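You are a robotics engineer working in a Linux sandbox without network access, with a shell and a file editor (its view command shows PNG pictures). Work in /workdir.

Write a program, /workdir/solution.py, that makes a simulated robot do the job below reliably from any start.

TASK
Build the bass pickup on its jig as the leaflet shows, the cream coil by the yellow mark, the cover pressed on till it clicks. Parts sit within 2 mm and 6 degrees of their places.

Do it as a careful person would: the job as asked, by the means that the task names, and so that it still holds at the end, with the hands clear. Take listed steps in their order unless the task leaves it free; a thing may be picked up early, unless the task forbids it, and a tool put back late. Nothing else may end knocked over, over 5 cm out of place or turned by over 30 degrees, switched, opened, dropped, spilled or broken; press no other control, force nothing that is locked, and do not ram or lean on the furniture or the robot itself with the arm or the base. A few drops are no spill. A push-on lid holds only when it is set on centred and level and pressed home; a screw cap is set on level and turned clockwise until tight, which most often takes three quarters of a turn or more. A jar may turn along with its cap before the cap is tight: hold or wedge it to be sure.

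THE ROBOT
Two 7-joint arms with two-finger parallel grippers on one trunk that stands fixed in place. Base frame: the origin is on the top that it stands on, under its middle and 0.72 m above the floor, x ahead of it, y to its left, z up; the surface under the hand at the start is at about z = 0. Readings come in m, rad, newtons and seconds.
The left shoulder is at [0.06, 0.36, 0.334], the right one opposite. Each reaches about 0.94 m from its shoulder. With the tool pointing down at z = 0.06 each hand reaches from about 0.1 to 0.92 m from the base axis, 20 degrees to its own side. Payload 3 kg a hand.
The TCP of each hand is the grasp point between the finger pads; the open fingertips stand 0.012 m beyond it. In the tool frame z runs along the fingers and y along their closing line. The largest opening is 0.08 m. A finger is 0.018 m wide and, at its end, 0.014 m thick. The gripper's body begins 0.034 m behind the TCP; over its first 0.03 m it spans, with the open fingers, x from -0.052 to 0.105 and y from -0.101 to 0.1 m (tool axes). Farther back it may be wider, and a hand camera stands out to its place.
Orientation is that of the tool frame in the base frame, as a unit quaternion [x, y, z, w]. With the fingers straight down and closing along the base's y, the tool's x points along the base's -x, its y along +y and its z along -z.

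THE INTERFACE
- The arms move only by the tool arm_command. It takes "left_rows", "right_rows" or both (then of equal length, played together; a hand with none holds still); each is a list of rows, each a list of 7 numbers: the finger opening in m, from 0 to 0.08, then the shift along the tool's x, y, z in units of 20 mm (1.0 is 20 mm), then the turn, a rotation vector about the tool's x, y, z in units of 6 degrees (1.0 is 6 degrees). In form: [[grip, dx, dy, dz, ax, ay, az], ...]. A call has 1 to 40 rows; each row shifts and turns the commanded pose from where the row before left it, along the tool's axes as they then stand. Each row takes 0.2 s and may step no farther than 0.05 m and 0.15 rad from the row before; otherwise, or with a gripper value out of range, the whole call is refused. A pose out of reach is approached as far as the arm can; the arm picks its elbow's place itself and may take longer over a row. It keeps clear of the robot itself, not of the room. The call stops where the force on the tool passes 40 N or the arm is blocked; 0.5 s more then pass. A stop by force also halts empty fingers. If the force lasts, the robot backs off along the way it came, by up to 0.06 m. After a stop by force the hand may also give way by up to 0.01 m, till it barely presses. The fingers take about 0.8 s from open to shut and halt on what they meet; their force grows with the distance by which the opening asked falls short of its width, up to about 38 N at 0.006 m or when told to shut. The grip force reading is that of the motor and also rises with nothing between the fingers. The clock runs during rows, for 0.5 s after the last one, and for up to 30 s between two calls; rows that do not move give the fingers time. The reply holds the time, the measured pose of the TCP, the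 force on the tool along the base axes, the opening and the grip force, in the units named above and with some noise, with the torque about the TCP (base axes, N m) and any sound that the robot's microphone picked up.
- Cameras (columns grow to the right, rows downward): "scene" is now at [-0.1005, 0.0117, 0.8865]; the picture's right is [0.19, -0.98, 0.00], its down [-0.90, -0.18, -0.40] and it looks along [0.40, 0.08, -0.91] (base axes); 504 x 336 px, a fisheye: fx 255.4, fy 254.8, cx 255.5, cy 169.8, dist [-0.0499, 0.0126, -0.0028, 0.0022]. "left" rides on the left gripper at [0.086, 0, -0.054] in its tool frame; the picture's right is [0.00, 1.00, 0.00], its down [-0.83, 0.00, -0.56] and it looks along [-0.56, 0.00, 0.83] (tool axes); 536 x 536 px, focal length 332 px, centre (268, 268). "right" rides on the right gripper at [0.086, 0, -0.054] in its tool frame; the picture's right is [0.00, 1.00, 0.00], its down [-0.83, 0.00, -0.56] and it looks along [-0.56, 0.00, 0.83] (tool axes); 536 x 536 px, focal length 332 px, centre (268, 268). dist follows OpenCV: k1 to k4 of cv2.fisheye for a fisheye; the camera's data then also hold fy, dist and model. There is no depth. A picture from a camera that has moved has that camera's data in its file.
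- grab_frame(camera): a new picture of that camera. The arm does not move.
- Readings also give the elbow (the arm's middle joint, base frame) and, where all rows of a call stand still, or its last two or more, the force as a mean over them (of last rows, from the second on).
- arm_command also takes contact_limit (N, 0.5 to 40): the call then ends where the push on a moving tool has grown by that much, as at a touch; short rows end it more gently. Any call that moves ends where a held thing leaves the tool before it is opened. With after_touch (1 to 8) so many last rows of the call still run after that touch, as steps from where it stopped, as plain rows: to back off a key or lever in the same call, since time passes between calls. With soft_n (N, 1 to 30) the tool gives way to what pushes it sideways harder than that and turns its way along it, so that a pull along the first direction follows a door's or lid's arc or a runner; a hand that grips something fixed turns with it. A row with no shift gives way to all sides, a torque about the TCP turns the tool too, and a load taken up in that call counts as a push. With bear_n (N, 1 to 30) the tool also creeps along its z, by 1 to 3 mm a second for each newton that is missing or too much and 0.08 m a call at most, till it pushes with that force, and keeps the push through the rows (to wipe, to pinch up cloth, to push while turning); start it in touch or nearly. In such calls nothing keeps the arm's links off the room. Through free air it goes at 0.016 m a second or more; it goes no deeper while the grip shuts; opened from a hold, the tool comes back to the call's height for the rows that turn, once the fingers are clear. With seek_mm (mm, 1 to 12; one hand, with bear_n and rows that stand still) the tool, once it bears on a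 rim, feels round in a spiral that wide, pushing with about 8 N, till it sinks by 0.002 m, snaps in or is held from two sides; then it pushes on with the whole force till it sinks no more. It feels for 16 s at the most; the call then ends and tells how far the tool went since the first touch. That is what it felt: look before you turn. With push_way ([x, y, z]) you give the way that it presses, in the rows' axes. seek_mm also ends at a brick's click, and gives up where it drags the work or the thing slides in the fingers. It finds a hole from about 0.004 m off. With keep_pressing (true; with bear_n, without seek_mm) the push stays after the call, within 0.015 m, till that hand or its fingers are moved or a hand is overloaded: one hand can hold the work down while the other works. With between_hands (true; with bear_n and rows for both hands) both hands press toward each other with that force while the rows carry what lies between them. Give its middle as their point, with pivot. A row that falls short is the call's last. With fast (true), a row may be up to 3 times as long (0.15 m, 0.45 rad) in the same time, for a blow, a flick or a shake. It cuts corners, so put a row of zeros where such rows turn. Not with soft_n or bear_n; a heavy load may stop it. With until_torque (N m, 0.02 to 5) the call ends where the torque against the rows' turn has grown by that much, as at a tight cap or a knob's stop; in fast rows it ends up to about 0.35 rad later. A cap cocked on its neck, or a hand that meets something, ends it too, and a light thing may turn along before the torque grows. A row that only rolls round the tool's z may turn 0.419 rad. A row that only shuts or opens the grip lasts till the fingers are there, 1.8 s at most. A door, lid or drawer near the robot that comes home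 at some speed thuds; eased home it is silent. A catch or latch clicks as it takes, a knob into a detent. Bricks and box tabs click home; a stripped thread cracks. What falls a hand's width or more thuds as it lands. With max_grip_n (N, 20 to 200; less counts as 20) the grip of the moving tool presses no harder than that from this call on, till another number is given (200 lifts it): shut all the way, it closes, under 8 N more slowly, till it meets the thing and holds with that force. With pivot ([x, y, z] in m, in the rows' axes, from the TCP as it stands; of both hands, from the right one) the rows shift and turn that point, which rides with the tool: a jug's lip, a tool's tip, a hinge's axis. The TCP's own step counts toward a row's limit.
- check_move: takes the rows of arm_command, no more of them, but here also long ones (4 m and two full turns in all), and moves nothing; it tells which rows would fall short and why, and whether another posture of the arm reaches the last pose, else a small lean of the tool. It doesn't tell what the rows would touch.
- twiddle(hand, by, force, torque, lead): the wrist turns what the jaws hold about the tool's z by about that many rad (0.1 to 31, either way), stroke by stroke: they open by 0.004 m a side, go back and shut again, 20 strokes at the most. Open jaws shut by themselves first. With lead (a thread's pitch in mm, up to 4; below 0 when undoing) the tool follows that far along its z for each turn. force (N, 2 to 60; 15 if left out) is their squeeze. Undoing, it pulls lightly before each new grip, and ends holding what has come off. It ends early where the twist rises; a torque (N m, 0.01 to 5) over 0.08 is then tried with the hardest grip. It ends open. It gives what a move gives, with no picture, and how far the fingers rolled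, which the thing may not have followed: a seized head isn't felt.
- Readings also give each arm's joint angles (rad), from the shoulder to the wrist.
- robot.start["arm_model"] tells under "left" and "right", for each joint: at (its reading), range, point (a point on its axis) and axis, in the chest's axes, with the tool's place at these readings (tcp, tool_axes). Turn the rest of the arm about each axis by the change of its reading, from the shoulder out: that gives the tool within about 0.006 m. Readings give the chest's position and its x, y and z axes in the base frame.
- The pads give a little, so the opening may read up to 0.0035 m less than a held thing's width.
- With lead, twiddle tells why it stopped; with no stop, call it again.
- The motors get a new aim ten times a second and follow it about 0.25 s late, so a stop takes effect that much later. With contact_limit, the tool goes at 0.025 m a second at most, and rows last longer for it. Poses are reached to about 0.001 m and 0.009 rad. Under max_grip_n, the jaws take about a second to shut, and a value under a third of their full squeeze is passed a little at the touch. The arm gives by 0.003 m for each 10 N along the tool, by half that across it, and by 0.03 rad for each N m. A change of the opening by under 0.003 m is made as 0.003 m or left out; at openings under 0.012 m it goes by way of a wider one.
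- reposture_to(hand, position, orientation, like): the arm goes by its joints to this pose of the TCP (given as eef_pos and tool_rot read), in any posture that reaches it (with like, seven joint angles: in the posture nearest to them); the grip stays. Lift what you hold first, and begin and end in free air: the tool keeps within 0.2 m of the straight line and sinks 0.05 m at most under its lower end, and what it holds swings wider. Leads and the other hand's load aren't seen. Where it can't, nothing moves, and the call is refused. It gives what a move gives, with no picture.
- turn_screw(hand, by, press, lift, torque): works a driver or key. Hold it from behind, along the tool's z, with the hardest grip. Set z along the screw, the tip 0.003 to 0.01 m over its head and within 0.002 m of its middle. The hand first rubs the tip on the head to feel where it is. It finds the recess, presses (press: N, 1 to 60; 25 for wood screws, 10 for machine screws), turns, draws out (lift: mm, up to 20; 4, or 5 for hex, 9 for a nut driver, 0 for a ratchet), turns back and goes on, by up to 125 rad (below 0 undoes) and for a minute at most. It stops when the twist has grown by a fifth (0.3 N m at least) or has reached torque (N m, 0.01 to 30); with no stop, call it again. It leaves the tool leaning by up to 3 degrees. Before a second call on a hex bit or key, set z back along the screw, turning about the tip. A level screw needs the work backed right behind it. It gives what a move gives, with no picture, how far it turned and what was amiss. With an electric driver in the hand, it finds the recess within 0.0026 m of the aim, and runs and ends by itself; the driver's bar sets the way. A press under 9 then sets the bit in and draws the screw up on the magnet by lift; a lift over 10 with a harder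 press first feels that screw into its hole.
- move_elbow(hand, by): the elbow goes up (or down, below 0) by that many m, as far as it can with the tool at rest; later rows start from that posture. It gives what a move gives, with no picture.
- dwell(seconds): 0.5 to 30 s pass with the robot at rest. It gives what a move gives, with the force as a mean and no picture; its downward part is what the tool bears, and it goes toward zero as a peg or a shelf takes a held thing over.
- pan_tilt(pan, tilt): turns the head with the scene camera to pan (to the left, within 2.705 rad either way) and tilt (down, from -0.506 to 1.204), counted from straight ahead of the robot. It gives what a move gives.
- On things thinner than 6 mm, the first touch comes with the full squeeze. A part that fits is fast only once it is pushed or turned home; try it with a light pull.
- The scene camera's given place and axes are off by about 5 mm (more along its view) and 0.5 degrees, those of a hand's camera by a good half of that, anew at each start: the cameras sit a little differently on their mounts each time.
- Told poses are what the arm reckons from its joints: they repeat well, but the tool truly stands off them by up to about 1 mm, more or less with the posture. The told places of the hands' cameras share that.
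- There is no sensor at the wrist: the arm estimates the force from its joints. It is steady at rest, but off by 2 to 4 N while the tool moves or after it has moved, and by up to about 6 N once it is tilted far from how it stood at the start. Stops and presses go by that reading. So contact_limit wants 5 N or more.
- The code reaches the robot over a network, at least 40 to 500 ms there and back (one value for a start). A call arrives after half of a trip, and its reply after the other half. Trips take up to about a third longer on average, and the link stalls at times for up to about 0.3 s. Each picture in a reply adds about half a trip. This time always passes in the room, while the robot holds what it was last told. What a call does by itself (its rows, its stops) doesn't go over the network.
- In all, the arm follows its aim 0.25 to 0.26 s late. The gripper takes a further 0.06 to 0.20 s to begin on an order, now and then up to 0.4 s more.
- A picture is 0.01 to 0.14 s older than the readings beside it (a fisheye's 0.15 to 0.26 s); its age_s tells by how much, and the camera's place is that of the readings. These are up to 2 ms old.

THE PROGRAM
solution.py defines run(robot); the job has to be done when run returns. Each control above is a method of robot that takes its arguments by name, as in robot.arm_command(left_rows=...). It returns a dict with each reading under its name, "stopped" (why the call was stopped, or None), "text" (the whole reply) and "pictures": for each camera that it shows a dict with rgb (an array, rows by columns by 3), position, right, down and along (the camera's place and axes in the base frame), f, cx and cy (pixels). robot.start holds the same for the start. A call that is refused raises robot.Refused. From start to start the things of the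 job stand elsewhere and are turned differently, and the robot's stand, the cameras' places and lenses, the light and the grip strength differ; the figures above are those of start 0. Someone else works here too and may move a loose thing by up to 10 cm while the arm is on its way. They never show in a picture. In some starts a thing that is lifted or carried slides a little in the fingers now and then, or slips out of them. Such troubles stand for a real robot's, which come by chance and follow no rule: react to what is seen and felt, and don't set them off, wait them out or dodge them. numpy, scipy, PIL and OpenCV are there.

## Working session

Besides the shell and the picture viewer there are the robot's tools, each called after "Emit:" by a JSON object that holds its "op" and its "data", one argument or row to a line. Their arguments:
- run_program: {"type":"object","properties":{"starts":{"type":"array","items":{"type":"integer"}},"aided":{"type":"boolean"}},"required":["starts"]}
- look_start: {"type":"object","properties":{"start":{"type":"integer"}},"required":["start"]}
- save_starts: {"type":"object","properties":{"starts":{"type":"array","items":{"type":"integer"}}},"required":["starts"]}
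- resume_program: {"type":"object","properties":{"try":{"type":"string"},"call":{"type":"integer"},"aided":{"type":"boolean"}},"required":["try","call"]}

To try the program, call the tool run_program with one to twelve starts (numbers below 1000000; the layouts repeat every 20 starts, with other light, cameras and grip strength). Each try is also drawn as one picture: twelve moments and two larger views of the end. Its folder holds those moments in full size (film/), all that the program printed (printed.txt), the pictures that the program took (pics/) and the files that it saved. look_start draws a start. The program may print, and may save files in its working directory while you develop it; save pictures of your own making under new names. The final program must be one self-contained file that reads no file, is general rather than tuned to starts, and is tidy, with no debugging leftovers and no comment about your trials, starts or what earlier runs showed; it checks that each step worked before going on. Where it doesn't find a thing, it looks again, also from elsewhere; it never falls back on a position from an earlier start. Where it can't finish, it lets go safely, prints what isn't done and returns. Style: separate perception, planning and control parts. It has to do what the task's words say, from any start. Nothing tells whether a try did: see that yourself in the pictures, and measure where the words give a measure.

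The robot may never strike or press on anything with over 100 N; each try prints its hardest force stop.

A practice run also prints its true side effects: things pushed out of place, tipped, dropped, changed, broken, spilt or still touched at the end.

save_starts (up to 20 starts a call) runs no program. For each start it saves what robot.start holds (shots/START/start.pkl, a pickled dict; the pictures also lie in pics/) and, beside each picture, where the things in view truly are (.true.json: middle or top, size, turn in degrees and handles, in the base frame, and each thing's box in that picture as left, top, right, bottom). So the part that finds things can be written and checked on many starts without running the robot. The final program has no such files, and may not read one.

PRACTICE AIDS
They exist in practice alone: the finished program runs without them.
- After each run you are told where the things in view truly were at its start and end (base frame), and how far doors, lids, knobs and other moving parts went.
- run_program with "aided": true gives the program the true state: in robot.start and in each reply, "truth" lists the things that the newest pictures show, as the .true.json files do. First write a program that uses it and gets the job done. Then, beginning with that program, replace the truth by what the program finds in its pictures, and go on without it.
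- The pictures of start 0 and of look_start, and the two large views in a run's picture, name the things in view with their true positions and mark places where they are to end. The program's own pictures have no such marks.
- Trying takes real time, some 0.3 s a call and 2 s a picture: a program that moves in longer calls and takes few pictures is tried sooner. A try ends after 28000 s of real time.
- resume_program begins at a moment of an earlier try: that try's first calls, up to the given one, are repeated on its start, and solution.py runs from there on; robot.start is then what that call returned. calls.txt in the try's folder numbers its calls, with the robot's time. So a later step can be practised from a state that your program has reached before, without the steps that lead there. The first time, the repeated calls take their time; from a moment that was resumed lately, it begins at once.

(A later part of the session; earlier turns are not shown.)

```bash
cd /workdir && cat src/c_vision.py src/d_finding.py
```

```text
# ======================================================================== perception: matching edges

def sample(image, pixels):
    """The image's values at fractional pixel positions (zero outside of it)."""
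    flat = np.asarray(pixels, np.float32).reshape(-1, 2)
    padded = np.concatenate([flat, np.zeros((-len(flat) % 256, 2), np.float32)]).reshape(-1, 256, 2)
    values = cv2.remap(image, padded, None, cv2.INTER_LINEAR).reshape(len(padded) * 256, -1)
    return values[:len(flat)].reshape(*np.shape(pixels)[:-1], -1)


def blur(image, sigma):
    return cv2.GaussianBlur(image, (0, 0), sigma)


def gradients(image):
    return [cv2.Scharr(image, cv2.CV_32F, dx, 1 - dx, scale=1 / 32) for dx in (1, 0)]


def edge_field(gx, gy, floor):
    """Edge directions as doubled angles: of length one on a clear edge, near zero in noise."""
    xx, yy, xy = (gx * gx).sum(-1), (gy * gy).sum(-1), (gx * gy).sum(-1)
    strength = xx + yy
    total = 0.5 * strength + 0.5 * cv2.dilate(strength, np.ones((3, 3), np.uint8)) + floor
    return np.dstack([(xx - yy) / total, 2 * xy / total])


def tint(rgb):
    """Brightness, redness and yellowness on a logarithmic scale."""
    red, green, blue = cv2.split(np.log(rgb + 10))
    return np.dstack([(red + green + blue) / 3, 3 * (red - green), red + green - 2 * blue])


def camera_pose(picture):
    pose = shift(*picture["position"])
    pose[:3, :3] = Rotation.from_matrix(np.column_stack([picture["right"], picture["down"], picture["along"]])).as_matrix()
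    return pose


class Camera:
    """Where a hand camera is told to sit on its tool, the correction found for that, and how it shows grey."""

    def __init__(self, picture, tool):
        self.mount = inverse(tool) @ camera_pose(picture)
        self.correction = np.eye(4)
        self.grey = np.zeros(3, np.float32)
        self.calibrated = False


class View:
    """A hand camera's picture, prepared for matching edges."""

    def __init__(self, picture, camera, tool_position, gap):
        self.camera = camera
        self.tool = camera_pose(picture) @ inverse(camera.mount)
        self.tool[:3, 3] = tool_position
        self.focal, self.centre = picture["f"], np.array([picture["cx"], picture["cy"]]) - 0.5
        self.rgb = np.asarray(picture["rgb"], np.float32)
        tone = np.sqrt(blur(self.rgb, 0.7) + 6.0)
        red, green, blue = cv2.split(tone)
        self.tone = np.dstack([tone.mean(-1), blur(red - green, 0.8), blur((red + green) / 2 - blue, 0.8)])
        self.gx, self.gy = gradients(self.tone)
        self.noise = float(np.median((self.gx ** 2 + self.gy ** 2).sum(-1)[::3, ::3])) + 2e-4
        self.tint = tint(blur(self.rgb, 0.9))
        self.free = np.zeros(self.rgb.shape[:2], np.float32)
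        self.free[4:-24, 4:-4] = 1
        self._cover(self.tool @ fingers(gap))
        columns, rows = np.meshgrid(*(np.arange(n, dtype=np.float32) for n in self.rgb.shape[1::-1]))
        rays = unit(np.dstack([columns - self.centre[0], rows - self.centre[1], np.full_like(rows, self.focal)]))
        self.steep = rays @ self.pose[2, :3] < -0.55
        self._fields = {0: edge_field(self.gx, self.gy, 8 * self.noise) * self.free[..., None]}

    @property
    def pose(self):
        return self.tool @ self.camera.mount @ self.camera.correction

    def project(self, points):
        local = carry(inverse(self.pose), points)
        return local[..., :2] / np.maximum(local[..., 2:], 0.005) * self.focal + self.centre

    def field(self, sigma):
        if sigma not in self._fields:
            self._fields[sigma] = blur(self._fields[0], sigma) * np.float32(np.hypot(1.0, sigma / 1.3))
        return self._fields[sigma]

    def without(self, boxes):
        """The same view, blind to what the boxes cover."""
        view = copy.copy(self)
        view._cover(boxes)
        return view

    def _cover(self, boxes):
        covered = np.zeros(self.free.shape, np.uint8)
        for block in boxes:
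            pixels = np.clip(self.project(corners_of(block)), -4000, 4000)
            cv2.fillConvexPoly(covered, cv2.convexHull(np.round(pixels).astype(np.int32)), 1)
        self.free = self.free * (1 - cv2.dilate(covered, np.ones((7, 7), np.uint8)))


def outline(view, edges, poses):
    """For one pose or many: the edge samples' places, pixels, picture normals and visibility."""
    turned = np.swapaxes(poses[..., :3, :3], -1, -2)
    points, tangents = edges[:, :3] @ turned + poses[..., None, :3, 3], edges[:, 3:6] @ turned
    to_eye = unit(view.pose[:3, 3] - points)
    facing = np.maximum((edges[:, 6:9] @ turned * to_eye).sum(-1), (edges[:, 9:12] @ turned * to_eye).sum(-1))
    radius = edges[:, 12:]
    if radius.any():
        across = np.cross(tangents, to_eye)
        points = points + radius * unit(across)
        facing = np.where(radius[:, 0] != 0, np.linalg.norm(across, axis=-1) - 0.1, facing)
    pixels = view.project(points)
    along = unit(view.project(points + 0.2 * MM * tangents) - pixels)
    seen = np.clip((facing - 0.08) / 0.15, 0, 1) * sample(view.free, pixels)[..., 0]
    return points, pixels, along[..., ::-1] * [1, -1], seen


def agreement(views, edges, poses, sigma=0):
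    """How well the pictures' edges follow the model's, from about 0 (chance) to 1."""
    total = weight = 0.0
    for view in views:
        _, pixels, normals, seen = outline(view, edges, poses)
        field = sample(view.field(sigma), pixels)
        nx, ny = normals[..., 0], normals[..., 1]
        total = total + (seen * np.minimum(field[..., 0] * (nx * nx - ny * ny) + field[..., 1] * 2 * nx * ny, 1)).sum(-1)
        weight = weight + seen.sum(-1)
    return total / np.maximum(weight, 0.3 * len(edges) * min(len(views), 3))


def tint_at(views, points):
    """The median tint of the points, against the jig's grey."""
    tints = []
    for view in views:
        pixels = view.project(points)
        tints += list((sample(view.tint, pixels) - view.camera.grey)[sample(view.free, pixels)[:, 0] > 0.9])
    return np.median(tints, 0) if tints else np.full(3, np.nan)


def edge_offsets(view, pixels, normals, reach):
    """Along each normal: how far off the nearest clear edge is in pixels, and how clear it is."""
    steps = np.arange(-reach - 0.5, reach + 0.75, 0.5)
    probes = pixels[:, None] + steps[:, None] * normals[:, None]
    gx, gy = sample(view.gx, probes), sample(view.gy, probes)
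    nx, ny = normals[:, None, :1], normals[:, None, 1:]
    across, along = ((gx * nx + gy * ny) ** 2).sum(-1), ((gy * nx - gx * ny) ** 2).sum(-1)
    clear = np.maximum(across - 2 * along, 0) / (across + along + 8 * view.noise) * sample(view.free, probes)[..., 0]
    slope = ndimage.convolve1d(np.sqrt(across), [0.25, 0.5, 0.25], axis=1, mode="nearest")
    before, here, after = slope[:, :-2], slope[:, 1:-1], slope[:, 2:]
    clear = clear[:, 1:-1] * ((here >= before) & (here > after))
    best = np.arange(len(pixels)), (clear * here ** 0.3 * np.exp(-0.7 * (steps[1:-1] / reach) ** 2)).argmax(1)
    peak = 0.25 * (before - after)[best] / np.minimum((before - 2 * here + after)[best], -1e-9)
    return steps[1:-1][best[1]] + np.clip(peak, -0.25, 0.25), clear[best]


def edge_equations(view, edges, pose, reach):
    """Weighted linear equations that tie edge offsets to small moves of the part and the camera."""
    points, pixels, normals, seen = outline(view, edges, pose)
    offsets, clear = edge_offsets(view, pixels, normals, reach)
    weights = np.sqrt(seen * clear / (1 + (offsets / (0.45 * reach)) ** 2) ** 2)
    eye = view.pose
    in_camera, in_part = carry(inverse(eye), points), carry(inverse(pose), points)
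    depth = in_camera[:, 2:]
    pull = np.c_[normals, -(normals * in_camera[:, :2]).sum(1, keepdims=True) / depth] * view.focal / depth
    pull_on_part = pull @ eye[:3, :3].T @ pose[:3, :3]
    by_part = np.c_[pull_on_part, np.cross(in_part, pull_on_part)]
    by_camera = -np.c_[pull, np.cross(in_camera, pull)]
    return by_part * weights[:, None], by_camera * weights[:, None], offsets * weights


def leeway(x, y, z, about_x, about_y, about_z):
    """How far a pose may be off along its own axes (mm) and about them (degrees)."""
    return np.maximum(np.r_[np.array([x, y, z]) * MM, np.radians([about_x, about_y, about_z])], 1e-7)


def refine(views, edges, pose, slack, prior=None, reaches=(4, 3, 2, 1.5, 1.5)):
    """Pulls a pose that is nearly right onto the pictures' edges."""
    prior = pose if prior is None else prior
    for reach in reaches:
        by_part, _, offsets = map(np.concatenate, zip(*(edge_equations(view, edges, pose, reach) for view in views)))
        step = np.linalg.solve(by_part.T @ by_part + np.diag(slack ** -2.0),
                               by_part.T @ offsets - step_of(inverse(prior) @ pose) / slack ** 2)
        pose = pose @ nudge(step)
    return pose


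def search(views, edges, pose, slack, sigmas=(3, 3, 1.5, 1.5), count=160):
    """Finds the best match near a rough pose by sampling ever more narrowly around it."""
    random = np.random.default_rng(0)
    edges = edges[random.permutation(len(edges))[:90]]
    mean, spread = np.zeros(6), np.eye(6)
    for sigma in sigmas:
        trials = np.vstack([mean, random.multivariate_normal(mean, spread, count)])
        moves = np.tile(np.eye(4), (len(trials), 1, 1))
        moves[:, :3, 3] = trials[:, :3] * slack[:3]
        moves[:, :3, :3] = Rotation.from_rotvec(trials[:, 3:] * slack[3:]).as_matrix()
        scores = agreement(views, edges, pose @ moves, sigma) - 0.002 * (trials ** 2).sum(1)
        best = trials[np.argsort(-scores)[:count // 10]]
        spread = 0.7 * (best - mean).T @ (best - mean) / len(best) + 0.15 * spread
        mean = best[:len(best) // 2].mean(0)
    return pose @ nudge(mean * slack)


def calibrate(camera, views, edges, pose, slack):
    """Fits the camera's correction and a fixed thing's pose to views from several sides."""
    prior, slack = pose, np.r_[slack, leeway(4, 4, 4, 0.5, 0.5, 0.5)]
    for reach in (16, 12, 9, 6, 4, 3, 2, 1.5, 1.5, 1.5):
        by_part, by_camera, offsets = map(np.concatenate, zip(*(edge_equations(view, edges, pose, reach) for view in views)))
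        both = np.c_[by_part, by_camera]
        drift = np.r_[step_of(inverse(prior) @ pose), step_of(camera.correction)]
        step = np.linalg.solve(both.T @ both + np.diag(slack ** -2.0), both.T @ offsets - drift / slack ** 2)
        pose, camera.correction = pose @ nudge(step[:6]), camera.correction @ nudge(step[6:])
    return pose


# ======================================================================== perception: finding things

@dataclass(eq=False)
class Thing:
    part: Part
    pose: np.ndarray
    score: float = 1.0

    @property
    def place(self):
        return self.pose[:2, 3]

    @property
    def boxes(self):
        return self.pose @ self.part.boxes

    @property
    def lying(self):
        return self.part in POLES and tilt_of(self.pose) > 45


class Grid:
    """Square cells over a level area."""

    def __init__(self, middle, half, cell):
        self.cell, self.corner = cell, np.asarray(middle) - half
        self.shape = tuple(fft.next_fast_len(int(n)) for n in (2 * np.ones(2) * half / cell)[::-1])
        self.places = self.corner + np.dstack(np.indices(self.shape)[::-1]) * cell

    def lay(self, view, image, height):
        """The image as if painted on a level plane, and the cells that it shows."""
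        to_camera = (inverse(view.pose) @ shift(*self.corner, height))[:3, [0, 1, 3]] * [self.cell, self.cell, 1]
        lens = np.array([[view.focal, 0, view.centre[0]], [0, view.focal, view.centre[1]], [0, 0, 1]])
        laid = cv2.warpPerspective(np.dstack([image, view.free * view.steep]), lens @ to_camera, self.shape[::-1],
                                   flags=cv2.INTER_LINEAR | cv2.WARP_INVERSE_MAP)
        rows, columns = np.ogrid[:self.shape[0], :self.shape[1]]
        ahead = to_camera[2, 0] * columns + to_camera[2, 1] * rows + to_camera[2, 2] > 0
        return laid[..., :-1], (cv2.erode(laid[..., -1], np.ones((5, 5), np.uint8)) > 0.99) & ahead

    def under(self, block):
        """The cells that a box lies over."""
        mask = np.zeros(self.shape, np.uint8)
        cells = np.round((corners_of(block)[:, :2] - self.corner) / self.cell).astype(np.int32)
        return cv2.fillConvexPoly(mask, cv2.convexHull(cells), 1).astype(bool)

    def relief(self, things):
        """How high the things stand over each cell, in whole millimetres."""
        heights = np.zeros(self.shape, np.float32)
        for thing in things:
            for part_box in thing.boxes:
                heights = np.maximum(heights, self.under(part_box) * np.float32(round(corners_of(part_box)[:, 2].max() / MM)))
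        for board in (thing for thing in things if thing.part is POLE_BOARD):
            for hole in carry(board.pose, np.c_[RACK_HOLES, np.zeros(len(RACK_HOLES))] * MM):
                heights[(np.linalg.norm(self.places - hole[:2], axis=-1) < 5 * MM) & (heights == 16)] = 8
        return heights


def levels_of(heights):
    levels, cells = np.unique(heights, return_counts=True)
    return levels[cells > 150]


def peaks_of(scores, floor):
    peaks = map(tuple, np.argwhere((scores == ndimage.maximum_filter(scores, 7)) & (scores > floor)))
    return sorted(peaks, key=lambda peak: -scores[peak])


def proposals(views, edges, levels, yaws, grid, count):
    """Likely poses of a thing that rests at one of the levels, best first: its plan is slid over the grid."""
    spectra = []
    for level in levels:
        field, cover = np.zeros(grid.shape, np.complex64), np.zeros(grid.shape, np.float32)
        for view in views:
            tone, seen = grid.lay(view, view.tone, level + np.median(edges[:, 2]))
            field += edge_field(*gradients(tone), 14 * view.noise) @ [1, 1j] * seen
            cover += seen
        spectra.append(ndimage.fourier_gaussian(fft.fft2(field / (cover + 0.7)), 0.8))
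    best, choice = np.full(grid.shape, -1, np.float32), np.zeros((*grid.shape, 2))
    for yaw in yaws:
        places, tangents = carry(turn("z", yaw), edges[:, :3]), carry(turn("z", yaw), edges[:, 3:6])
        template = np.zeros(grid.shape, np.complex64)
        np.add.at(template, tuple(np.round(places[:, 1::-1] / grid.cell).astype(int).T), -(tangents @ [1, 1j, 0]) ** 2)
        template = fft.fft2(template / len(edges)).conj()
        for level, spectrum in zip(levels, spectra):
            scores = fft.ifft2(spectrum * template).real
            choice[scores > best] = level, yaw
            best = np.maximum(best, scores)
    return [shift(*grid.places[peak], choice[peak][0]) @ turn("z", choice[peak][1]) for peak in peaks_of(best, 0.02)[:count]]


@dataclass
class Looks:
    """What it takes to accept a match: its agreement, and bounds on brightness, redness and yellowness."""
    agreement: float
    slack: np.ndarray
    low: tuple = (-9, -9, -9)
    high: tuple = (9, 9, 9)


LEVEL_SLACK = leeway(2, 2, 0, 0, 0, 2)
LOOKS = {
    JIG: Looks(0.22, LEVEL_SLACK, low=(-9, -9, 1.8), high=(9, 1.6, 9)),
    POLE_BOARD: Looks(0.42, LEVEL_SLACK),
    COIL_BOARD: Looks(0.42, LEVEL_SLACK),
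    COVER: Looks(0.42, leeway(2, 2, 4, 5, 4, 2), low=(-9, -0.1, -9), high=(0.7, 0.6, 9)),
    RED: Looks(0.55, leeway(2, 3, 4, 14, 6, 2), low=(-9, 2, -9)),
    CREAM: Looks(0.55, leeway(2, 3, 4, 14, 6, 2), low=(0.1, 0.2, -9), high=(9, 1, 9)),
    PLATE: Looks(0.45, leeway(2, 2, 4, 4, 3, 2), low=(-9, 0.1, -9), high=(9, 0.95, 9)),
    BAR: Looks(0.40, leeway(2, 2, 4, 4, 3, 2), low=(-9, 0.28, -9), high=(9, 0.92, 9)),
}


def right_colour(views, part, pose):
    if not len(part.spots):
        return True
    seen = tint_at(views, carry(pose, part.spots))
    return np.all(seen > LOOKS[part].low) and np.all(seen < LOOKS[part].high)


def match(views, part, pose, slack):
    """The part as it fits the views best near a pose."""
    pose = refine(views, part.edges, search(views, part.edges, pose, slack), slack)
    return Thing(part, pose, agreement(views, part.edges, pose))


def boxes_of(things):
    return np.concatenate([thing.boxes for thing in things] + [[TABLE]])


def resting(thing, supports):
    """The pose in which a flat part comes to rest at its place: as low as the supports let its middle sink."""
    grid = Grid(thing.place, 0.06, MM)
    clearances = np.full(grid.shape, np.inf)
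    for part_box in thing.part.boxes:
        under = grid.under(thing.pose @ part_box @ shift(z=-1) @ np.diag([0.99, 0.97, 0, 1]))
        clearances[under] = np.minimum(clearances[under], part_box[2, 3] - part_box[2, 2])
    under = np.isfinite(clearances)
    rows = np.c_[grid.places[under] - thing.place, np.ones(under.sum())]
    plane = optimize.linprog(UP, -rows, (clearances - grid.relief(supports) * MM)[under], bounds=(-1, 1)).x
    normal = unit(np.r_[-plane[:2], 1])
    across = unit(np.cross(normal, thing.pose[:3, 0]))
    pose = shift(*thing.place + (thing.pose[:2, 2] - normal[:2]) * thing.part.height, plane[2])
    pose[:3, :3] = np.column_stack([np.cross(across, normal), across, normal])
    return pose


def settled(views, thing, supports):
    """The thing as it would rest on the supports, unless the views clearly speak against that."""
    rested = thing
    for _ in range(2):
        rested = match(views, thing.part, resting(rested, supports), leeway(1, 1, 0.05, 0.1, 0.1, 1))
    return rested if rested.score > 0.8 * thing.score else thing


def find_part(views, part, middle, half, supports, others):
    """The best match for a part in an area, if it is good enough and doesn't run into other things."""
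    grid = Grid(middle, half + part.length / 2, 1.5 * MM)
    if part in (JIG, *BOARDS):
        levels, yaws = [0.0], np.arange(0, 360, 2)
    else:
        levels, yaws = levels_of(grid.relief(supports)) * MM, np.arange(0, 180, 3)
    top = part.edges[(part.edges[:, 12] == 0) & (part.edges[:, 8] > 0.5)]
    found = [match(views, part, pose, LOOKS[part].slack) for pose in proposals(views, top, levels, yaws, grid, 10)]
    for thing in sorted(found, key=lambda thing: -thing.score):
        if (thing.score > LOOKS[part].agreement and right_colour(views, part, thing.pose)
                and separation(thing.boxes, boxes_of(supports + others)).min() > -5 * MM):
            return thing if part in (JIG, *BOARDS) else settled(views, thing, supports + others)
    return None


def metal_map(view):
    """How silver and how golden each pixel is."""
    light, red, yellow = cv2.split(view.tint - view.camera.grey)
    silver = 0.6 * light - np.minimum(2 * np.hypot(red - 0.38, yellow - 0.48), 1.2)
    return np.dstack([silver, np.clip(yellow - 0.8 * red - 0.4, 0, 1.2)])


def in_focus(grid, views, images, height):
    """The images averaged on a level plane, so that only what lies in it stays sharp; and how well it is seen."""
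    total = cover = 0.0
    for view, image in zip(views, images):
        laid, seen = grid.lay(view, image, height)
        weight = (seen * np.clip(2 * cv2.blur(np.float32(seen), (25, 25)) - 1, 0.02, 1))[..., None]
        total, cover = total + weight * laid, cover + weight
    return blur(total / (cover + 1e-3), 1.0), np.clip(cover / 1.5, 0, 1)


def contrast(image, core, ring, strictness):
    """By how much a shape's core stands out from a ring around it, at every cell."""
    core_mean, ring_mean = (cv2.filter2D(image, -1, np.float32(shape / shape.sum())) for shape in (core, ring))
    return (0.7 * core_mean + 0.3 * cv2.erode(image, np.uint8(core))
            - (1 - strictness) * ring_mean - strictness * cv2.dilate(image, np.uint8(ring)))


def pole_blobs(grid, views, images, level, room):
    """Spots that look like a pole piece standing or lying at a level: kind, pose, slack and contrast."""
    y, x = np.mgrid[-17:18, -17:18]
    image, seen = in_focus(grid, views, images, level + 22 * MM)
    scores = contrast(image, np.hypot(x, y) < 3.2, np.abs(np.hypot(x, y) - 6.8) < 0.5, 0.45) * seen * room
    for peak in peaks_of(scores.max(-1), 0.07)[:40]:
        yield POLES[scores[peak].argmax()], shift(*grid.places[peak], level + 11 * MM), leeway(1, 1, 0.2, 0, 0, 0), scores[peak].max()
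    image, seen = in_focus(grid, views, images, level + 7 * MM)
    yaws, scores = np.arange(0, 180, 12), []
    for yaw in yaws:
        turned = (x + 1j * y) * np.exp(-1j * np.radians(yaw))
        along, across = np.abs(turned.real), np.abs(turned.imag)
        ring = np.abs(np.maximum(along - 14, across - 6.3)) < 0.5
        scores.append(contrast(image, (along < 9) & (across < 1.6), ring, 0.8) * seen * room)
    scores = np.stack(scores, 2)
    for peak in peaks_of(scores.max((2, 3)), 0.07)[:20]:
        way, kind = divmod(scores[peak].argmax(), 2)
        pose = shift(*grid.places[peak], level + 4.75 * MM) @ turn("z", yaws[way]) @ turn("y", 90)
        yield POLES[kind], pose, leeway(0.2, 1, 1, 6, 0, 0), scores[peak].max()


def find_poles(views, middle, half, others):
    """The loose pole pieces in an area, on the table or on the other things, the surest first."""
    grid, images, found = Grid(middle, half + 20 * MM, MM), [metal_map(view) for view in views], []
    heights = grid.relief(others)
    for level in levels_of(heights):
        room = ndimage.maximum_filter(heights == level, 7) & (ndimage.maximum_filter(heights, 3) <= level)
        room = np.dstack([room, room])
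        for jig in (thing for thing in others if thing.part is JIG):
            room[grid.under(jig.pose @ JIG_MARK), POLES.index(GOLD)] = False
        for part, pose, slack, score in pole_blobs(grid, views, images, level * MM, room):
            pose = refine(views, part.edges, pose, slack, reaches=(2, 1.5))
            found.append(Thing(part, pose, score + agreement(views, part.edges, pose)))
    return distinct(thing for thing in found if thing.score > POLE_SURE)


POLE_SURE = 0.45


def distinct(things):
    """The things, the surest first, without those that are a second sighting of another."""
    kept = []
    for thing in sorted(things, key=lambda thing: -thing.score):
        if all(np.linalg.norm(thing.place - other.place) > (9 if thing.score > 0.8 * other.score else 12) * MM for other in kept):
            kept.append(thing)
    return kept


def second_look(views, thing):
    """The thing as close views show it, or None if the last of them doesn't."""
    if thing.part in POLES:
        slack = leeway(0.2, 1.5, 1.5, 5, 0, 0) if thing.lying else leeway(1.5, 1.5, 0.3, 0, 0, 0)
    else:
        slack = leeway(2, 2, 0.3, 0, 0, 2) if tilt_of(thing.pose) < 2 else leeway(2, 2, 1, 2, 1, 2)
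    seen = match(views, thing.part, thing.pose, slack)
    return seen if agreement(views[-1:], thing.part.edges, seen.pose) > (0.25 if thing.part in POLES else 0.35) else None


def in_hand(view, held):
    """A held thing, posed in the tool frame, as the view shows it: it may have slid between the pads."""
    stayed, slid = (match([view], held.part, view.tool @ held.pose, slack)
                    for slack in (leeway(0.5, 0.1, 0.2, 0.1, 0.5, 0.1), leeway(4, 0.1, 3, 0.1, 6, 0.1)))
    best = slid if slid.score > stayed.score + 0.08 else stayed
    return Thing(held.part, inverse(view.tool) @ best.pose, best.score)


def bore_filled(views, part, seat):
    """Whether the top of a pole piece of the right colour shows at its seat."""
    _, red, yellow = tint_at(views, carry(seat, part.spots))
    return yellow - 0.8 * red > 0.7 if part is GOLD else red < 1 and yellow - 0.8 * red < 0.7


def on_seat(views, part, seat):
    """The part as it shows near its seat, or None."""
    if part in POLES:
        top = part.edges[part.edges[:, 2] > 10.5 * MM]
        slack = leeway(0.3, 0.3, 2, 0, 0, 0)
        pose = refine(views, top, search(views, top, seat, slack), slack)
        return Thing(part, pose, agreement(views, top, pose)) if bore_filled(views, part, seat) else None
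    thing = match(views, part, seat, leeway(1, 1, 1.5, 2, 2, 1.5))
    return thing if thing.score > 0.3 and right_colour(views, part, thing.pose) else None
```

```bash
cd /workdir && cat src/e_kinematics.py src/f_planning.py src/g_control.py
```

```text
# ======================================================================== planning: what the arms reach

class Kinematics:
    """One arm's joints, as the robot describes them."""

    def __init__(self, start, side):
        model = start["arm_model"][side]
        chest = shift(*start["chest position"])
        chest[:3, :3] = np.transpose(start["chest axes"])
        self.zero = np.array(model["at"])
        self.low, self.high = np.transpose(model["range"])
        self.points = carry(chest, model["point"])
        self.axes = unit(np.array(model["axis"]) @ chest[:3, :3].T)
        tool = shift(*model["tcp"])
        tool[:3, :3] = Rotation.from_matrix(np.transpose(model["tool_axes"])).as_matrix()
        self.tool = chest @ tool
        self.shoulder, self.sense = self.points[0], np.sign(self.axes[0, 2])
        self.inward = -np.sign(self.shoulder[1])

    def forward(self, joints):
        """The tool's pose, and a point on each joint's axis with that axis."""
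        pose, points, axes = np.eye(4), [], []
        for point, axis, change in zip(self.points, self.axes, joints - self.zero):
            points.append(carry(pose, point))
            axes.append(pose[:3, :3] @ axis)
            joint = nudge(np.r_[point, axis * change])
            joint[:3, 3] -= joint[:3, :3] @ point
            pose = pose @ joint
        return pose @ self.tool, np.array(points), np.array(axes)

    def bearing(self, point):
        return np.degrees(np.arctan2(point[1] - self.shoulder[1], point[0] - self.shoulder[0]))

    def heading(self, pose):
        """The pose's heading, counted so that it never jumps within the wrist's range."""
        middle = self.bearing(pose[:3, 3]) - self.sense * np.degrees(self.low[6] + self.high[6]) / 2
        return middle + wrap(heading_of(pose) - middle)

    def awkwardness(self, pose):
        """How far the hand is turned from facing across the table, in quarter turns."""
        return abs(self.heading(pose) - 90 * self.inward) / 90

    def posture(self, pose):
        """Joint angles that reach the pose with the elbow up, or None."""
        bearing = self.bearing(pose[:3, 3])
        base, roll = np.radians([bearing, bearing - self.heading(pose)]) * self.sense
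        margin = np.array([0.1, 0.1, 0.1, 0.06, 0.1, 0.1, 0.15])
        low, high = self.low + margin, self.high - margin
        low[3] = 0.95
        for swing in (0.0, 0.5, -0.5):
            joints = np.array([base - swing, 0.2, swing, 2.2, 0.0, 0.7, roll])
            for _ in range(40):
                reached, points, axes = self.forward(joints)
                twist = cv2.Rodrigues(pose[:3, :3] @ reached[:3, :3].T)[0].ravel()
                error = np.r_[pose[:3, 3] - reached[:3, 3], 0.3 * twist]
                if np.linalg.norm(error) < 1e-4:
                    return joints
                jacobian = np.vstack([np.cross(axes, reached[:3, 3] - points).T, 0.3 * axes.T])
                step = jacobian.T @ np.linalg.solve(jacobian @ jacobian.T + 1e-4 * np.eye(6), error)
                joints = np.clip(joints + step * min(1.0, 0.3 / np.abs(step).max()), low, high)
        return None


# ======================================================================== planning: the leaflet and the bench

@dataclass(eq=False)
class Step:
    """One part of the leaflet. tips: the fingertips' height on the part; floor: how low they may go on the jig;
    release: the opening that lets the part go."""
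    part: Part
    seat: np.ndarray
    tips: float
    floor: float
    release: float


def leaflet():
    lines = [(PLATE, (0, 0, 20), 0.5, 20.3, 56), (BAR, (0, 0, 22), 0.5, 22.3, 14.5),
             (CREAM, (0, -12, 28), 2, 28.5, 31), (RED, (0, 12, 28), 5, 42, 31)]
    lines += [(part, (x, y, 33), 1.5, 45, 16) for part, y in ((SILVER, -12), (GOLD, 12)) for x in BORES]
    lines += [(COVER, (0, 0, 21), 8, 21, 64)]
    return [Step(part, shift(*np.array(seat) * MM), *np.array(lengths) * MM) for part, seat, *lengths in lines]


def backdrop(place):
    """The room beyond the parts, which the hands leave to the leaflets and the microphone."""
    stands = shift(0.21) @ turn("y", 24) @ box((0, 100), (-250, 620), (-20, 300))
    return shift(*place) @ np.array([stands, box((165, 215), (-220, -160), (220, 600))])


class Bench:
    """What is known of the things on the table."""

    def __init__(self, shoulders):
        self.shoulders = np.array(shoulders)[:, :2]
        self.jig, self.loose, self.done = None, [], []
        self.backdrop = backdrop(HUB - [0.06, 0])
        self.last_seen, self.misses = {}, []

    @property
    def fitted(self):
        return [Thing(step.part, self.jig.pose @ step.seat) for step in self.done]

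    @property
    def supports(self):
        return [self.jig, *self.fitted, *self.of(*BOARDS)] if self.jig else []

    def of(self, *parts):
        return [thing for thing in self.loose if thing.part in parts]

    def things(self, apart_from=None):
        return self.supports + [thing for thing in self.loose if thing.part not in BOARDS and thing is not apart_from]

    def obstacles(self, apart_from=None):
        return np.concatenate([self.backdrop, boxes_of(self.things(apart_from))])

    def forget(self, thing):
        self.loose.remove(thing)
        self.last_seen[thing.part] = thing.place

    def misses_at(self, thing):
        return sum(np.linalg.norm(place - thing.place) < 4 * MM for place, _ in self.misses)

    def take_stock(self, views, middle, half):
        """Brings what is known of an area up to date."""
        def inside(thing):
            return np.all(np.abs(thing.place - middle) < half)

        self.loose = [thing for thing in self.loose if thing.part in BOARDS or not inside(thing)]
        for part in (*BOARDS, COVER, RED, CREAM, PLATE, BAR):
            if part in BOARDS or self.wanted(part):
                supports = [thing for thing in self.supports if thing.part is not part]
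                others = [thing for thing in self.loose if thing.part not in (part, *BOARDS, *POLES)]
                found = find_part(views, part, middle, half, supports, others)
                for old in self.of(part):
                    if found and inside(old):
                        old.score = min(old.score, agreement(views, part.edges, old.pose, 1.5) + 0.25)
                self._keep_best([part], [found] if found else [])
        self._keep_best(POLES, find_poles(views, middle, half, [thing for thing in self.things() if thing not in self.of(*POLES)]))

    def wanted(self, part):
        return (len(BORES) if part in POLES else 1) - sum(step.part is part for step in self.done)

    def _keep_best(self, parts, found):
        fitted = [thing for thing in self.fitted if thing.part in parts]
        sightings = distinct(thing for thing in self.of(*parts) + found if self.misses_at(thing) < 4
                             and all(distance(thing.pose, other.pose) > 12 * MM for other in fitted))
        self.loose = [thing for thing in self.loose if thing.part not in parts]
        for part in parts:
            self.loose += [thing for thing in sightings if thing.part is part][:self.wanted(part)]


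# ======================================================================== planning: ways and viewpoints

CRUISE = 0.095
HUB = np.array([0.30, 0.0])
TILE = np.array([0.16, 0.17])
WRIST = np.array([0, 0, -0.21])
HAND_RIM = np.array(patch((0,), range(-100, 101, 25), -40) + patch((-20, 20), range(-95, 96, 19), -80)
                    + patch((-52, 80, 105), (-21, 21), -50)) * MM


def elbow_room(bench, kinematics, tool):
    """By how much the hand keeps off the arms' columns and the wrist stays within its arm's range."""
    rim = np.linalg.norm(carry(tool, HAND_RIM)[:, None, :2] - bench.shoulders, axis=-1).min()
    wrist = carry(tool, WRIST)[:2]
    stretch = np.linalg.norm(wrist - kinematics.shoulder[:2])
    return min(rim - 0.101, np.linalg.norm(wrist - bench.shoulders, axis=-1).min() - 0.15, stretch - 0.28, 0.8 - stretch)


def hand_fits(bench, kinematics, tool, obstacles):
    return elbow_room(bench, kinematics, tool) > 0 and separation(tool @ HAND, obstacles).min() > 3 * MM


def glide(kinematics, start, end):
    """Poses from start to end, about a row apart, that turn the way that the wrist can."""
    first, last = (np.r_[pose[:3, 3], kinematics.heading(pose),
                         step_of(inverse(tool_down(pose[:3, 3], heading_of(pose))) @ pose)] for pose in (start, end))
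    change = last - first
    count = int(np.ceil(max(np.linalg.norm(change[:3]) / 0.039, np.hypot(change[3], np.degrees(np.linalg.norm(change[4:]))) / 7.7, 1)))
    return [tool_down(state[:3], state[3]) @ nudge(state[4:]) for state in np.linspace(first, last, count + 1)[1:]]


def routes(bench, kinematics, start, end):
    """Free ways between two poses above the things, the plainest first."""
    def placed(pose, position):
        return shift(*position - pose[:3, 3]) @ pose

    hub, obstacles = np.r_[HUB, max(start[2, 3], end[2, 3])], bench.obstacles()
    allowance = min(elbow_room(bench, kinematics, start), 0) - MM
    for stops in ([], [placed(end, start[:3, 3])], [placed(start, end[:3, 3])], [placed(start, hub), placed(end, hub)]):
        route = [pose for a, b in zip([start, *stops], [*stops, end]) for pose in glide(kinematics, a, b)]
        if (min(elbow_room(bench, kinematics, pose) for pose in route) > allowance
                and separation(np.concatenate([pose @ HAND for pose in route]), obstacles).min() > 0):
            yield route


def tiles_around(place):
    """Middles of areas that together cover the table, the nearest first."""
    middles = [HUB + [x, y] for x in (-0.14, 0.1) for y in (-0.5, -0.25, 0, 0.25, 0.5)]
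    return sorted(middles, key=lambda middle: np.linalg.norm(middle - place))


def in_sight(eye, points):
    """Which points a hand camera sees well: near, from above and clear of the fingers."""
    x, y, z = carry(inverse(eye), points).T
    span = np.linalg.norm(points - eye[:3, 3], axis=1)
    return (np.abs(x) < 0.74 * z) & (y > -0.74 * z) & (y < np.where(np.abs(x) < 0.3 * z, 0.6, 0.3) * z) & (span < 0.31)


def viewpoints(bench, kinematics, mount, middle, half, views):
    """Tool poses that would add to what the views show of an area, the most telling first."""
    points = Grid(middle, half, 0.02).places.reshape(-1, 2) + 0.01
    points = points[np.linalg.norm(points[:, None] - bench.shoulders, axis=-1).min(1) > 0.12]
    points = np.c_[points, np.full(len(points), 0.015)]
    counts = sum((in_sight(view.pose, points) for view in views), np.zeros(len(points), int))
    worth = np.array([1, 0.8, 0.5, 0.15, 0])[np.minimum(counts, 4)] / len(points)
    offers, obstacles = [], bench.obstacles()
    for x, y, heading in itertools.product(np.arange(-0.2, 0.21, 0.04), np.arange(-0.24, 0.25, 0.04), range(0, 360, 45)):
        tool = tool_down([*middle + [x, y], 0.165], heading, 12)
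        eye = tool @ mount
        if elbow_room(bench, kinematics, tool) > 0.03 and all(distance(eye, view.pose) > 0.07 for view in views):
            offers.append((worth @ in_sight(eye, points) * (1 - 0.05 * kinematics.awkwardness(tool)), tool))
    for gain, tool in sorted(offers, key=lambda offer: -offer[0]):
        if gain > 0.05 and separation(tool @ HAND, obstacles).min() > 0.015 and kinematics.posture(tool) is not None:
            yield tool


def facing_jig(bench, kinematics, swing, pitch):
    """A tool pose for a close look at the jig, swung from the line of its length."""
    heading = 90 * kinematics.inward + wrap(yaw_of(bench.jig.pose) - 90, 180) + swing * kinematics.inward
    tool = tool_down(np.zeros(3), heading, pitch)
    return shift(*np.r_[bench.jig.place, JIG.height] - carry(tool, [0.02, 0, 0.081])) @ tool


# ======================================================================== planning: grasps and places

TO_JIG, TO_OTHER_HAND, TO_TABLE = "to the jig", "to the other hand", "to the table"


@dataclass
class Grasp:
    """A way to take a thing. basis: the frame on the thing along whose z the hand comes; hold: the tool's pose in it."""
    thing: Thing
    basis: np.ndarray
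    hold: np.ndarray
    pitch: float
    width: float
    onward: str
    cost: float
    slant: float = 0.0
    opening: float = 0.0

    def tool(self, back=0.0):
        return self.thing.pose @ self.basis @ raised(self.hold, back)


def pinch(heading, along, tips, pitch):
    """A tool pose whose pads meet a part that far along the heading, their lowest corner at the height tips."""
    sine, cosine = np.sin(np.radians(pitch)), np.cos(np.radians(pitch))
    return turn("z", heading) @ tool_down([along + 8 * MM * sine, 0, tips + FINGERTIP * cosine + 9 * MM * abs(sine)], 0, pitch)


def flat_grasps(thing, tips):
    roll = np.degrees(np.arcsin(thing.pose[2, 1]))
    middle = shift(z=thing.part.height / 2)
    ways = [(np.eye(4), TO_JIG, 0)] if abs(roll) < 12 else []
    if abs(roll) > 5:
        ways += [(middle @ turn("x", -share * roll) @ inverse(middle), TO_TABLE, 3 + 4 * share) for share in (0.5, 1)]
    for (basis, onward, cost), heading, along, pitch, lift in itertools.product(
            ways, (0, 180), range(-36, 37, 9), range(-24, 25, 8), (0, 2, 4, 7)):
        if abs(along) * MM < thing.part.length / 2 - 0.0075 and tips + lift * MM < thing.part.height - 3.9 * MM:
            yield Grasp(thing, basis, pinch(heading, along * MM, tips + lift * MM, pitch), pitch, thing.part.width, onward,
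                        cost + (along / 17) ** 2 + abs(pitch) / 6 + lift / 2)


def standing_grasps(thing, tips):
    for heading, along, pitch in itertools.product(range(0, 360, 15), (-4, 0, 4), (-24, -12, 0, 12, 24)):
        yield Grasp(thing, np.eye(4), pinch(heading, along * MM, tips, pitch), pitch, thing.part.width, TO_JIG,
                    abs(along) / 3 + abs(pitch) / 6)


def lying_grasps(thing):
    """By one end, for the other hand to take the other end; failing that, anyhow, to lay it down elsewhere."""
    across, lengthwise = thing.part.width, thing.part.height
    ways = [(0, -10, across, across, TO_OTHER_HAND, 3)]
    ways += [(0, along, across, across, TO_TABLE, 9) for along in (-10, 0, 10)]
    ways += [(skew, 0, across, 17 * MM, TO_TABLE, 11) for skew in (-20, 20)]
    ways += [(90, along, lengthwise, lengthwise, TO_TABLE, 9 + abs(along) / 5) for along in (-6, 0, 6)]
    for (skew, along, width, span, onward, cost), heading, pitch in itertools.product(ways, (0, 180), range(-24, 33, 8)):
        if abs(pitch) <= 8 or onward == TO_TABLE:
            yield Grasp(thing, turn("y", -90), pinch(heading + skew, along * MM, -3.7 * MM, pitch), pitch, width, onward,
                        cost + abs(pitch) / 6, span - width)


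def squared(held):
    """A pose in the tool frame as the closing fingers leave it: centred and flat on the pads."""
    return shift(held[0, 3], 0, held[2, 3]) @ turn("y", np.degrees(np.arctan2(held[0, 2], held[2, 2])))


def lowest(boxes):
    return min(corners_of(part_box)[:, 2].min() for part_box in boxes)


def letting_go(bench, kinematics, step, held, obstacles):
    """The tool pose that brings a held part as near to its seat as the fingers can go, or None."""
    options = [bench.jig.pose @ step.seat @ turn("z", way) @ inverse(held) for way in (0, 180)]
    for tool in sorted(options, key=kinematics.awkwardness):
        tool = raised(tool, max(step.floor - lowest(tool @ FINGER), 0))
        if (hand_fits(bench, kinematics, tool, obstacles) and separation(tool @ fingers(step.release), obstacles).min() > -0.7 * MM
                and kinematics.posture(tool) is not None):
            return tool
    return None


def grasps(bench, kinematics, things, step, aside=False):
    """The grasps that an arm has room for on any of the things, the best first."""
    offers = []
    for thing in things:
        ways = (lying_grasps(thing) if thing.lying else standing_grasps(thing, step.tips) if thing.part in POLES
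                else flat_grasps(thing, step.tips))
        for grasp in ways:
            tool = grasp.tool()
            room = elbow_room(bench, kinematics, tool)
            if room > 0:
                missed = sum(distance(tool, other) < 6 * MM and angle(tool, other) < 25 for _, other in bench.misses)
                cost = grasp.cost + kinematics.awkwardness(tool) + 8 * max(1 - room / 0.016, 0) ** 2 + 3 * missed + bench.misses_at(thing)
                offers += [(cost + extra, margin * MM, grasp) for margin, extra in ((5, 0), (3, 1), (1.5, 3), (0.3, 6))]
    obstacles = {thing: bench.obstacles(thing) for thing in things}
    for cost, margin, grasp in sorted(offers, key=lambda offer: offer[0]):
        if grasp.opening:
            continue
        opening = grasp.width + grasp.slant + 2.4 * margin + 2 * MM
        stretch = np.diag([1 + margin / 0.012, 1, 1, 1])
        swept = stretch @ np.concatenate([fingers(grasp.width), fingers(opening + 2 * margin)])
        tool, near = grasp.tool(), obstacles[grasp.thing]
        if (all(separation(grasp.tool(back) @ swept, near).min() > 0 for back in (0, 0.015))
                and all(hand_fits(bench, kinematics, pose, near) for pose in (tool, at_least(grasp.tool(0.03), CRUISE)))):
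            grasp.opening, grasp.cost, grasp.onward = opening, cost, TO_TABLE if aside else grasp.onward
            held = squared(inverse(tool) @ grasp.thing.pose)
            if kinematics.posture(tool) is not None and (
                    grasp.onward != TO_JIG or letting_go(bench, kinematics, step, held, near) is not None):
                yield grasp


def free_spots(bench, kinematics, held, pitch):
    """Tool poses that lay a held thing on the bare table, the roomiest first."""
    obstacles, offers = bench.obstacles(), []
    for x, y, swing in itertools.product(np.arange(-0.16, 0.13, 0.02), np.arange(-0.18, 0.19, 0.03), (90, 0)):
        tool = tool_down([*HUB + [x, y], 0], swing * kinematics.inward, pitch)
        tool = raised(tool, -min(lowest(tool @ held.boxes), lowest(tool @ FINGER)))
        room = separation(tool @ np.concatenate([held.boxes, fingers(held.part.width + 0.02)]), obstacles[:-1]).min()
        if room > 4 * MM and hand_fits(bench, kinematics, tool, obstacles):
            offers.append((0.05 * np.hypot(x, y) - min(room, 0.03) - min(elbow_room(bench, kinematics, tool), 0.03), tool))
    return (tool for _, tool in sorted(offers, key=lambda offer: offer[0]) if kinematics.posture(tool) is not None)


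# ======================================================================== control: one arm

WIDE_OPEN = 0.08
TOUCH = 8.0


class Arm:
    """Moves one arm and keeps track of its readings, of the pose that it was last told and of what it holds."""

    def __init__(self, robot, side):
        self.robot, self.side = robot, side
        self.kinematics = Kinematics(robot.start, side)
        self.opening, self.held, self.parked = WIDE_OPEN, None, False
        self._read(robot.start)
        self.aim = self.pose
        self.camera = Camera(robot.start["pictures"][side], self.pose)

    def _read(self, reply):
        self.text = reply.get("text") or ""
        self.pose = shift(*reply[f"{self.side}_eef_pos"])
        self.pose[:3, :3] = Rotation.from_quat(reply[f"{self.side}_tool_rot"]).as_matrix()
        self.gap = reply[f"{self.side}_finger_gap"]
        self.force = np.array(reply.get(f"{self.side}_mean force", reply[f"{self.side}_contact_force"]))
        arrived = not reply.get("stopped") and "out of reach" not in self.text
        if not arrived:
            self.aim = self.pose
        if self.held and self.gap < 3 * MM:
            lost, self.held = Thing(self.held.part, self.pose @ self.held.pose), None
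            raise Slipped(lost)
        return arrived

    def _rows(self, poses, stride, swing):
        rows, start = [], self.aim
        for pose in poses:
            way = step_of(inverse(start) @ pose)
            count = int(np.ceil(max(distance(start, pose) / stride, angle(start, pose) / swing, 1e-6)))
            for i in range(count):
                step = step_of(inverse(nudge(way * i / count)) @ nudge(way * (i + 1) / count))
                rows.append([float(self.opening), *(step[:3] / 0.02).tolist(), *(np.degrees(step[3:]) / 6).tolist()])
            start = pose
        return rows

    def follow(self, poses, stride=0.04, **limits):
        """Goes through the poses on straight lines and tells whether it got to the end."""
        rows = self._rows(poses, stride, 8)
        self.aim = poses[-1]
        return all(self._read(self.robot.arm_command(**{f"{self.side}_rows": rows[first:first + 40]}, **limits))
                   for first in range(0, len(rows), 40))

    def can_follow(self, poses):
        rows = self._rows(poses[::-1][::len(poses) // 40 + 1][::-1], 1.0, 180)
        return "every row is in reach" in self.robot.check_move(**{f"{self.side}_rows": rows})["text"]

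    def move(self, *poses, stride=0.04):
        if not self.follow(poses, stride):
            raise Setback(f"the {self.side} arm was stopped on its way")

    def feel(self, pose, stride):
        """Goes toward a pose until the tool touches something, and tells how far short of it that was."""
        self.follow([pose], stride, contact_limit=TOUCH)
        return distance(self.pose, pose)

    def grip(self, opening):
        self.opening, self.held = opening, None
        self.follow([self.aim] * 3)

    def reposture(self, pose, posture=None):
        """Goes a long way through free air, into a known posture."""
        posture = self.kinematics.posture(pose) if posture is None else posture
        reply = self.robot.reposture_to(hand=self.side, position=pose[:3, 3].tolist(), like=posture.tolist(),
                                        orientation=Rotation.from_matrix(pose[:3, :3]).as_quat().tolist())
        self.aim = pose
        if not self._read(reply):
            raise Setback(f"the {self.side} arm was stopped on its way")

    def look(self):
        self._read(self.robot.dwell(seconds=0.5))
        picture = self.robot.grab_frame(camera=self.side)["pictures"][self.side]
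        return View(picture, self.camera, self.pose[:3, 3], self.gap)


class Slipped(Setback):
    """A thing has left the fingers."""

    def __init__(self, thing):
        super().__init__(f"the {thing.part.name} slipped out of the fingers")
        self.thing = thing
```

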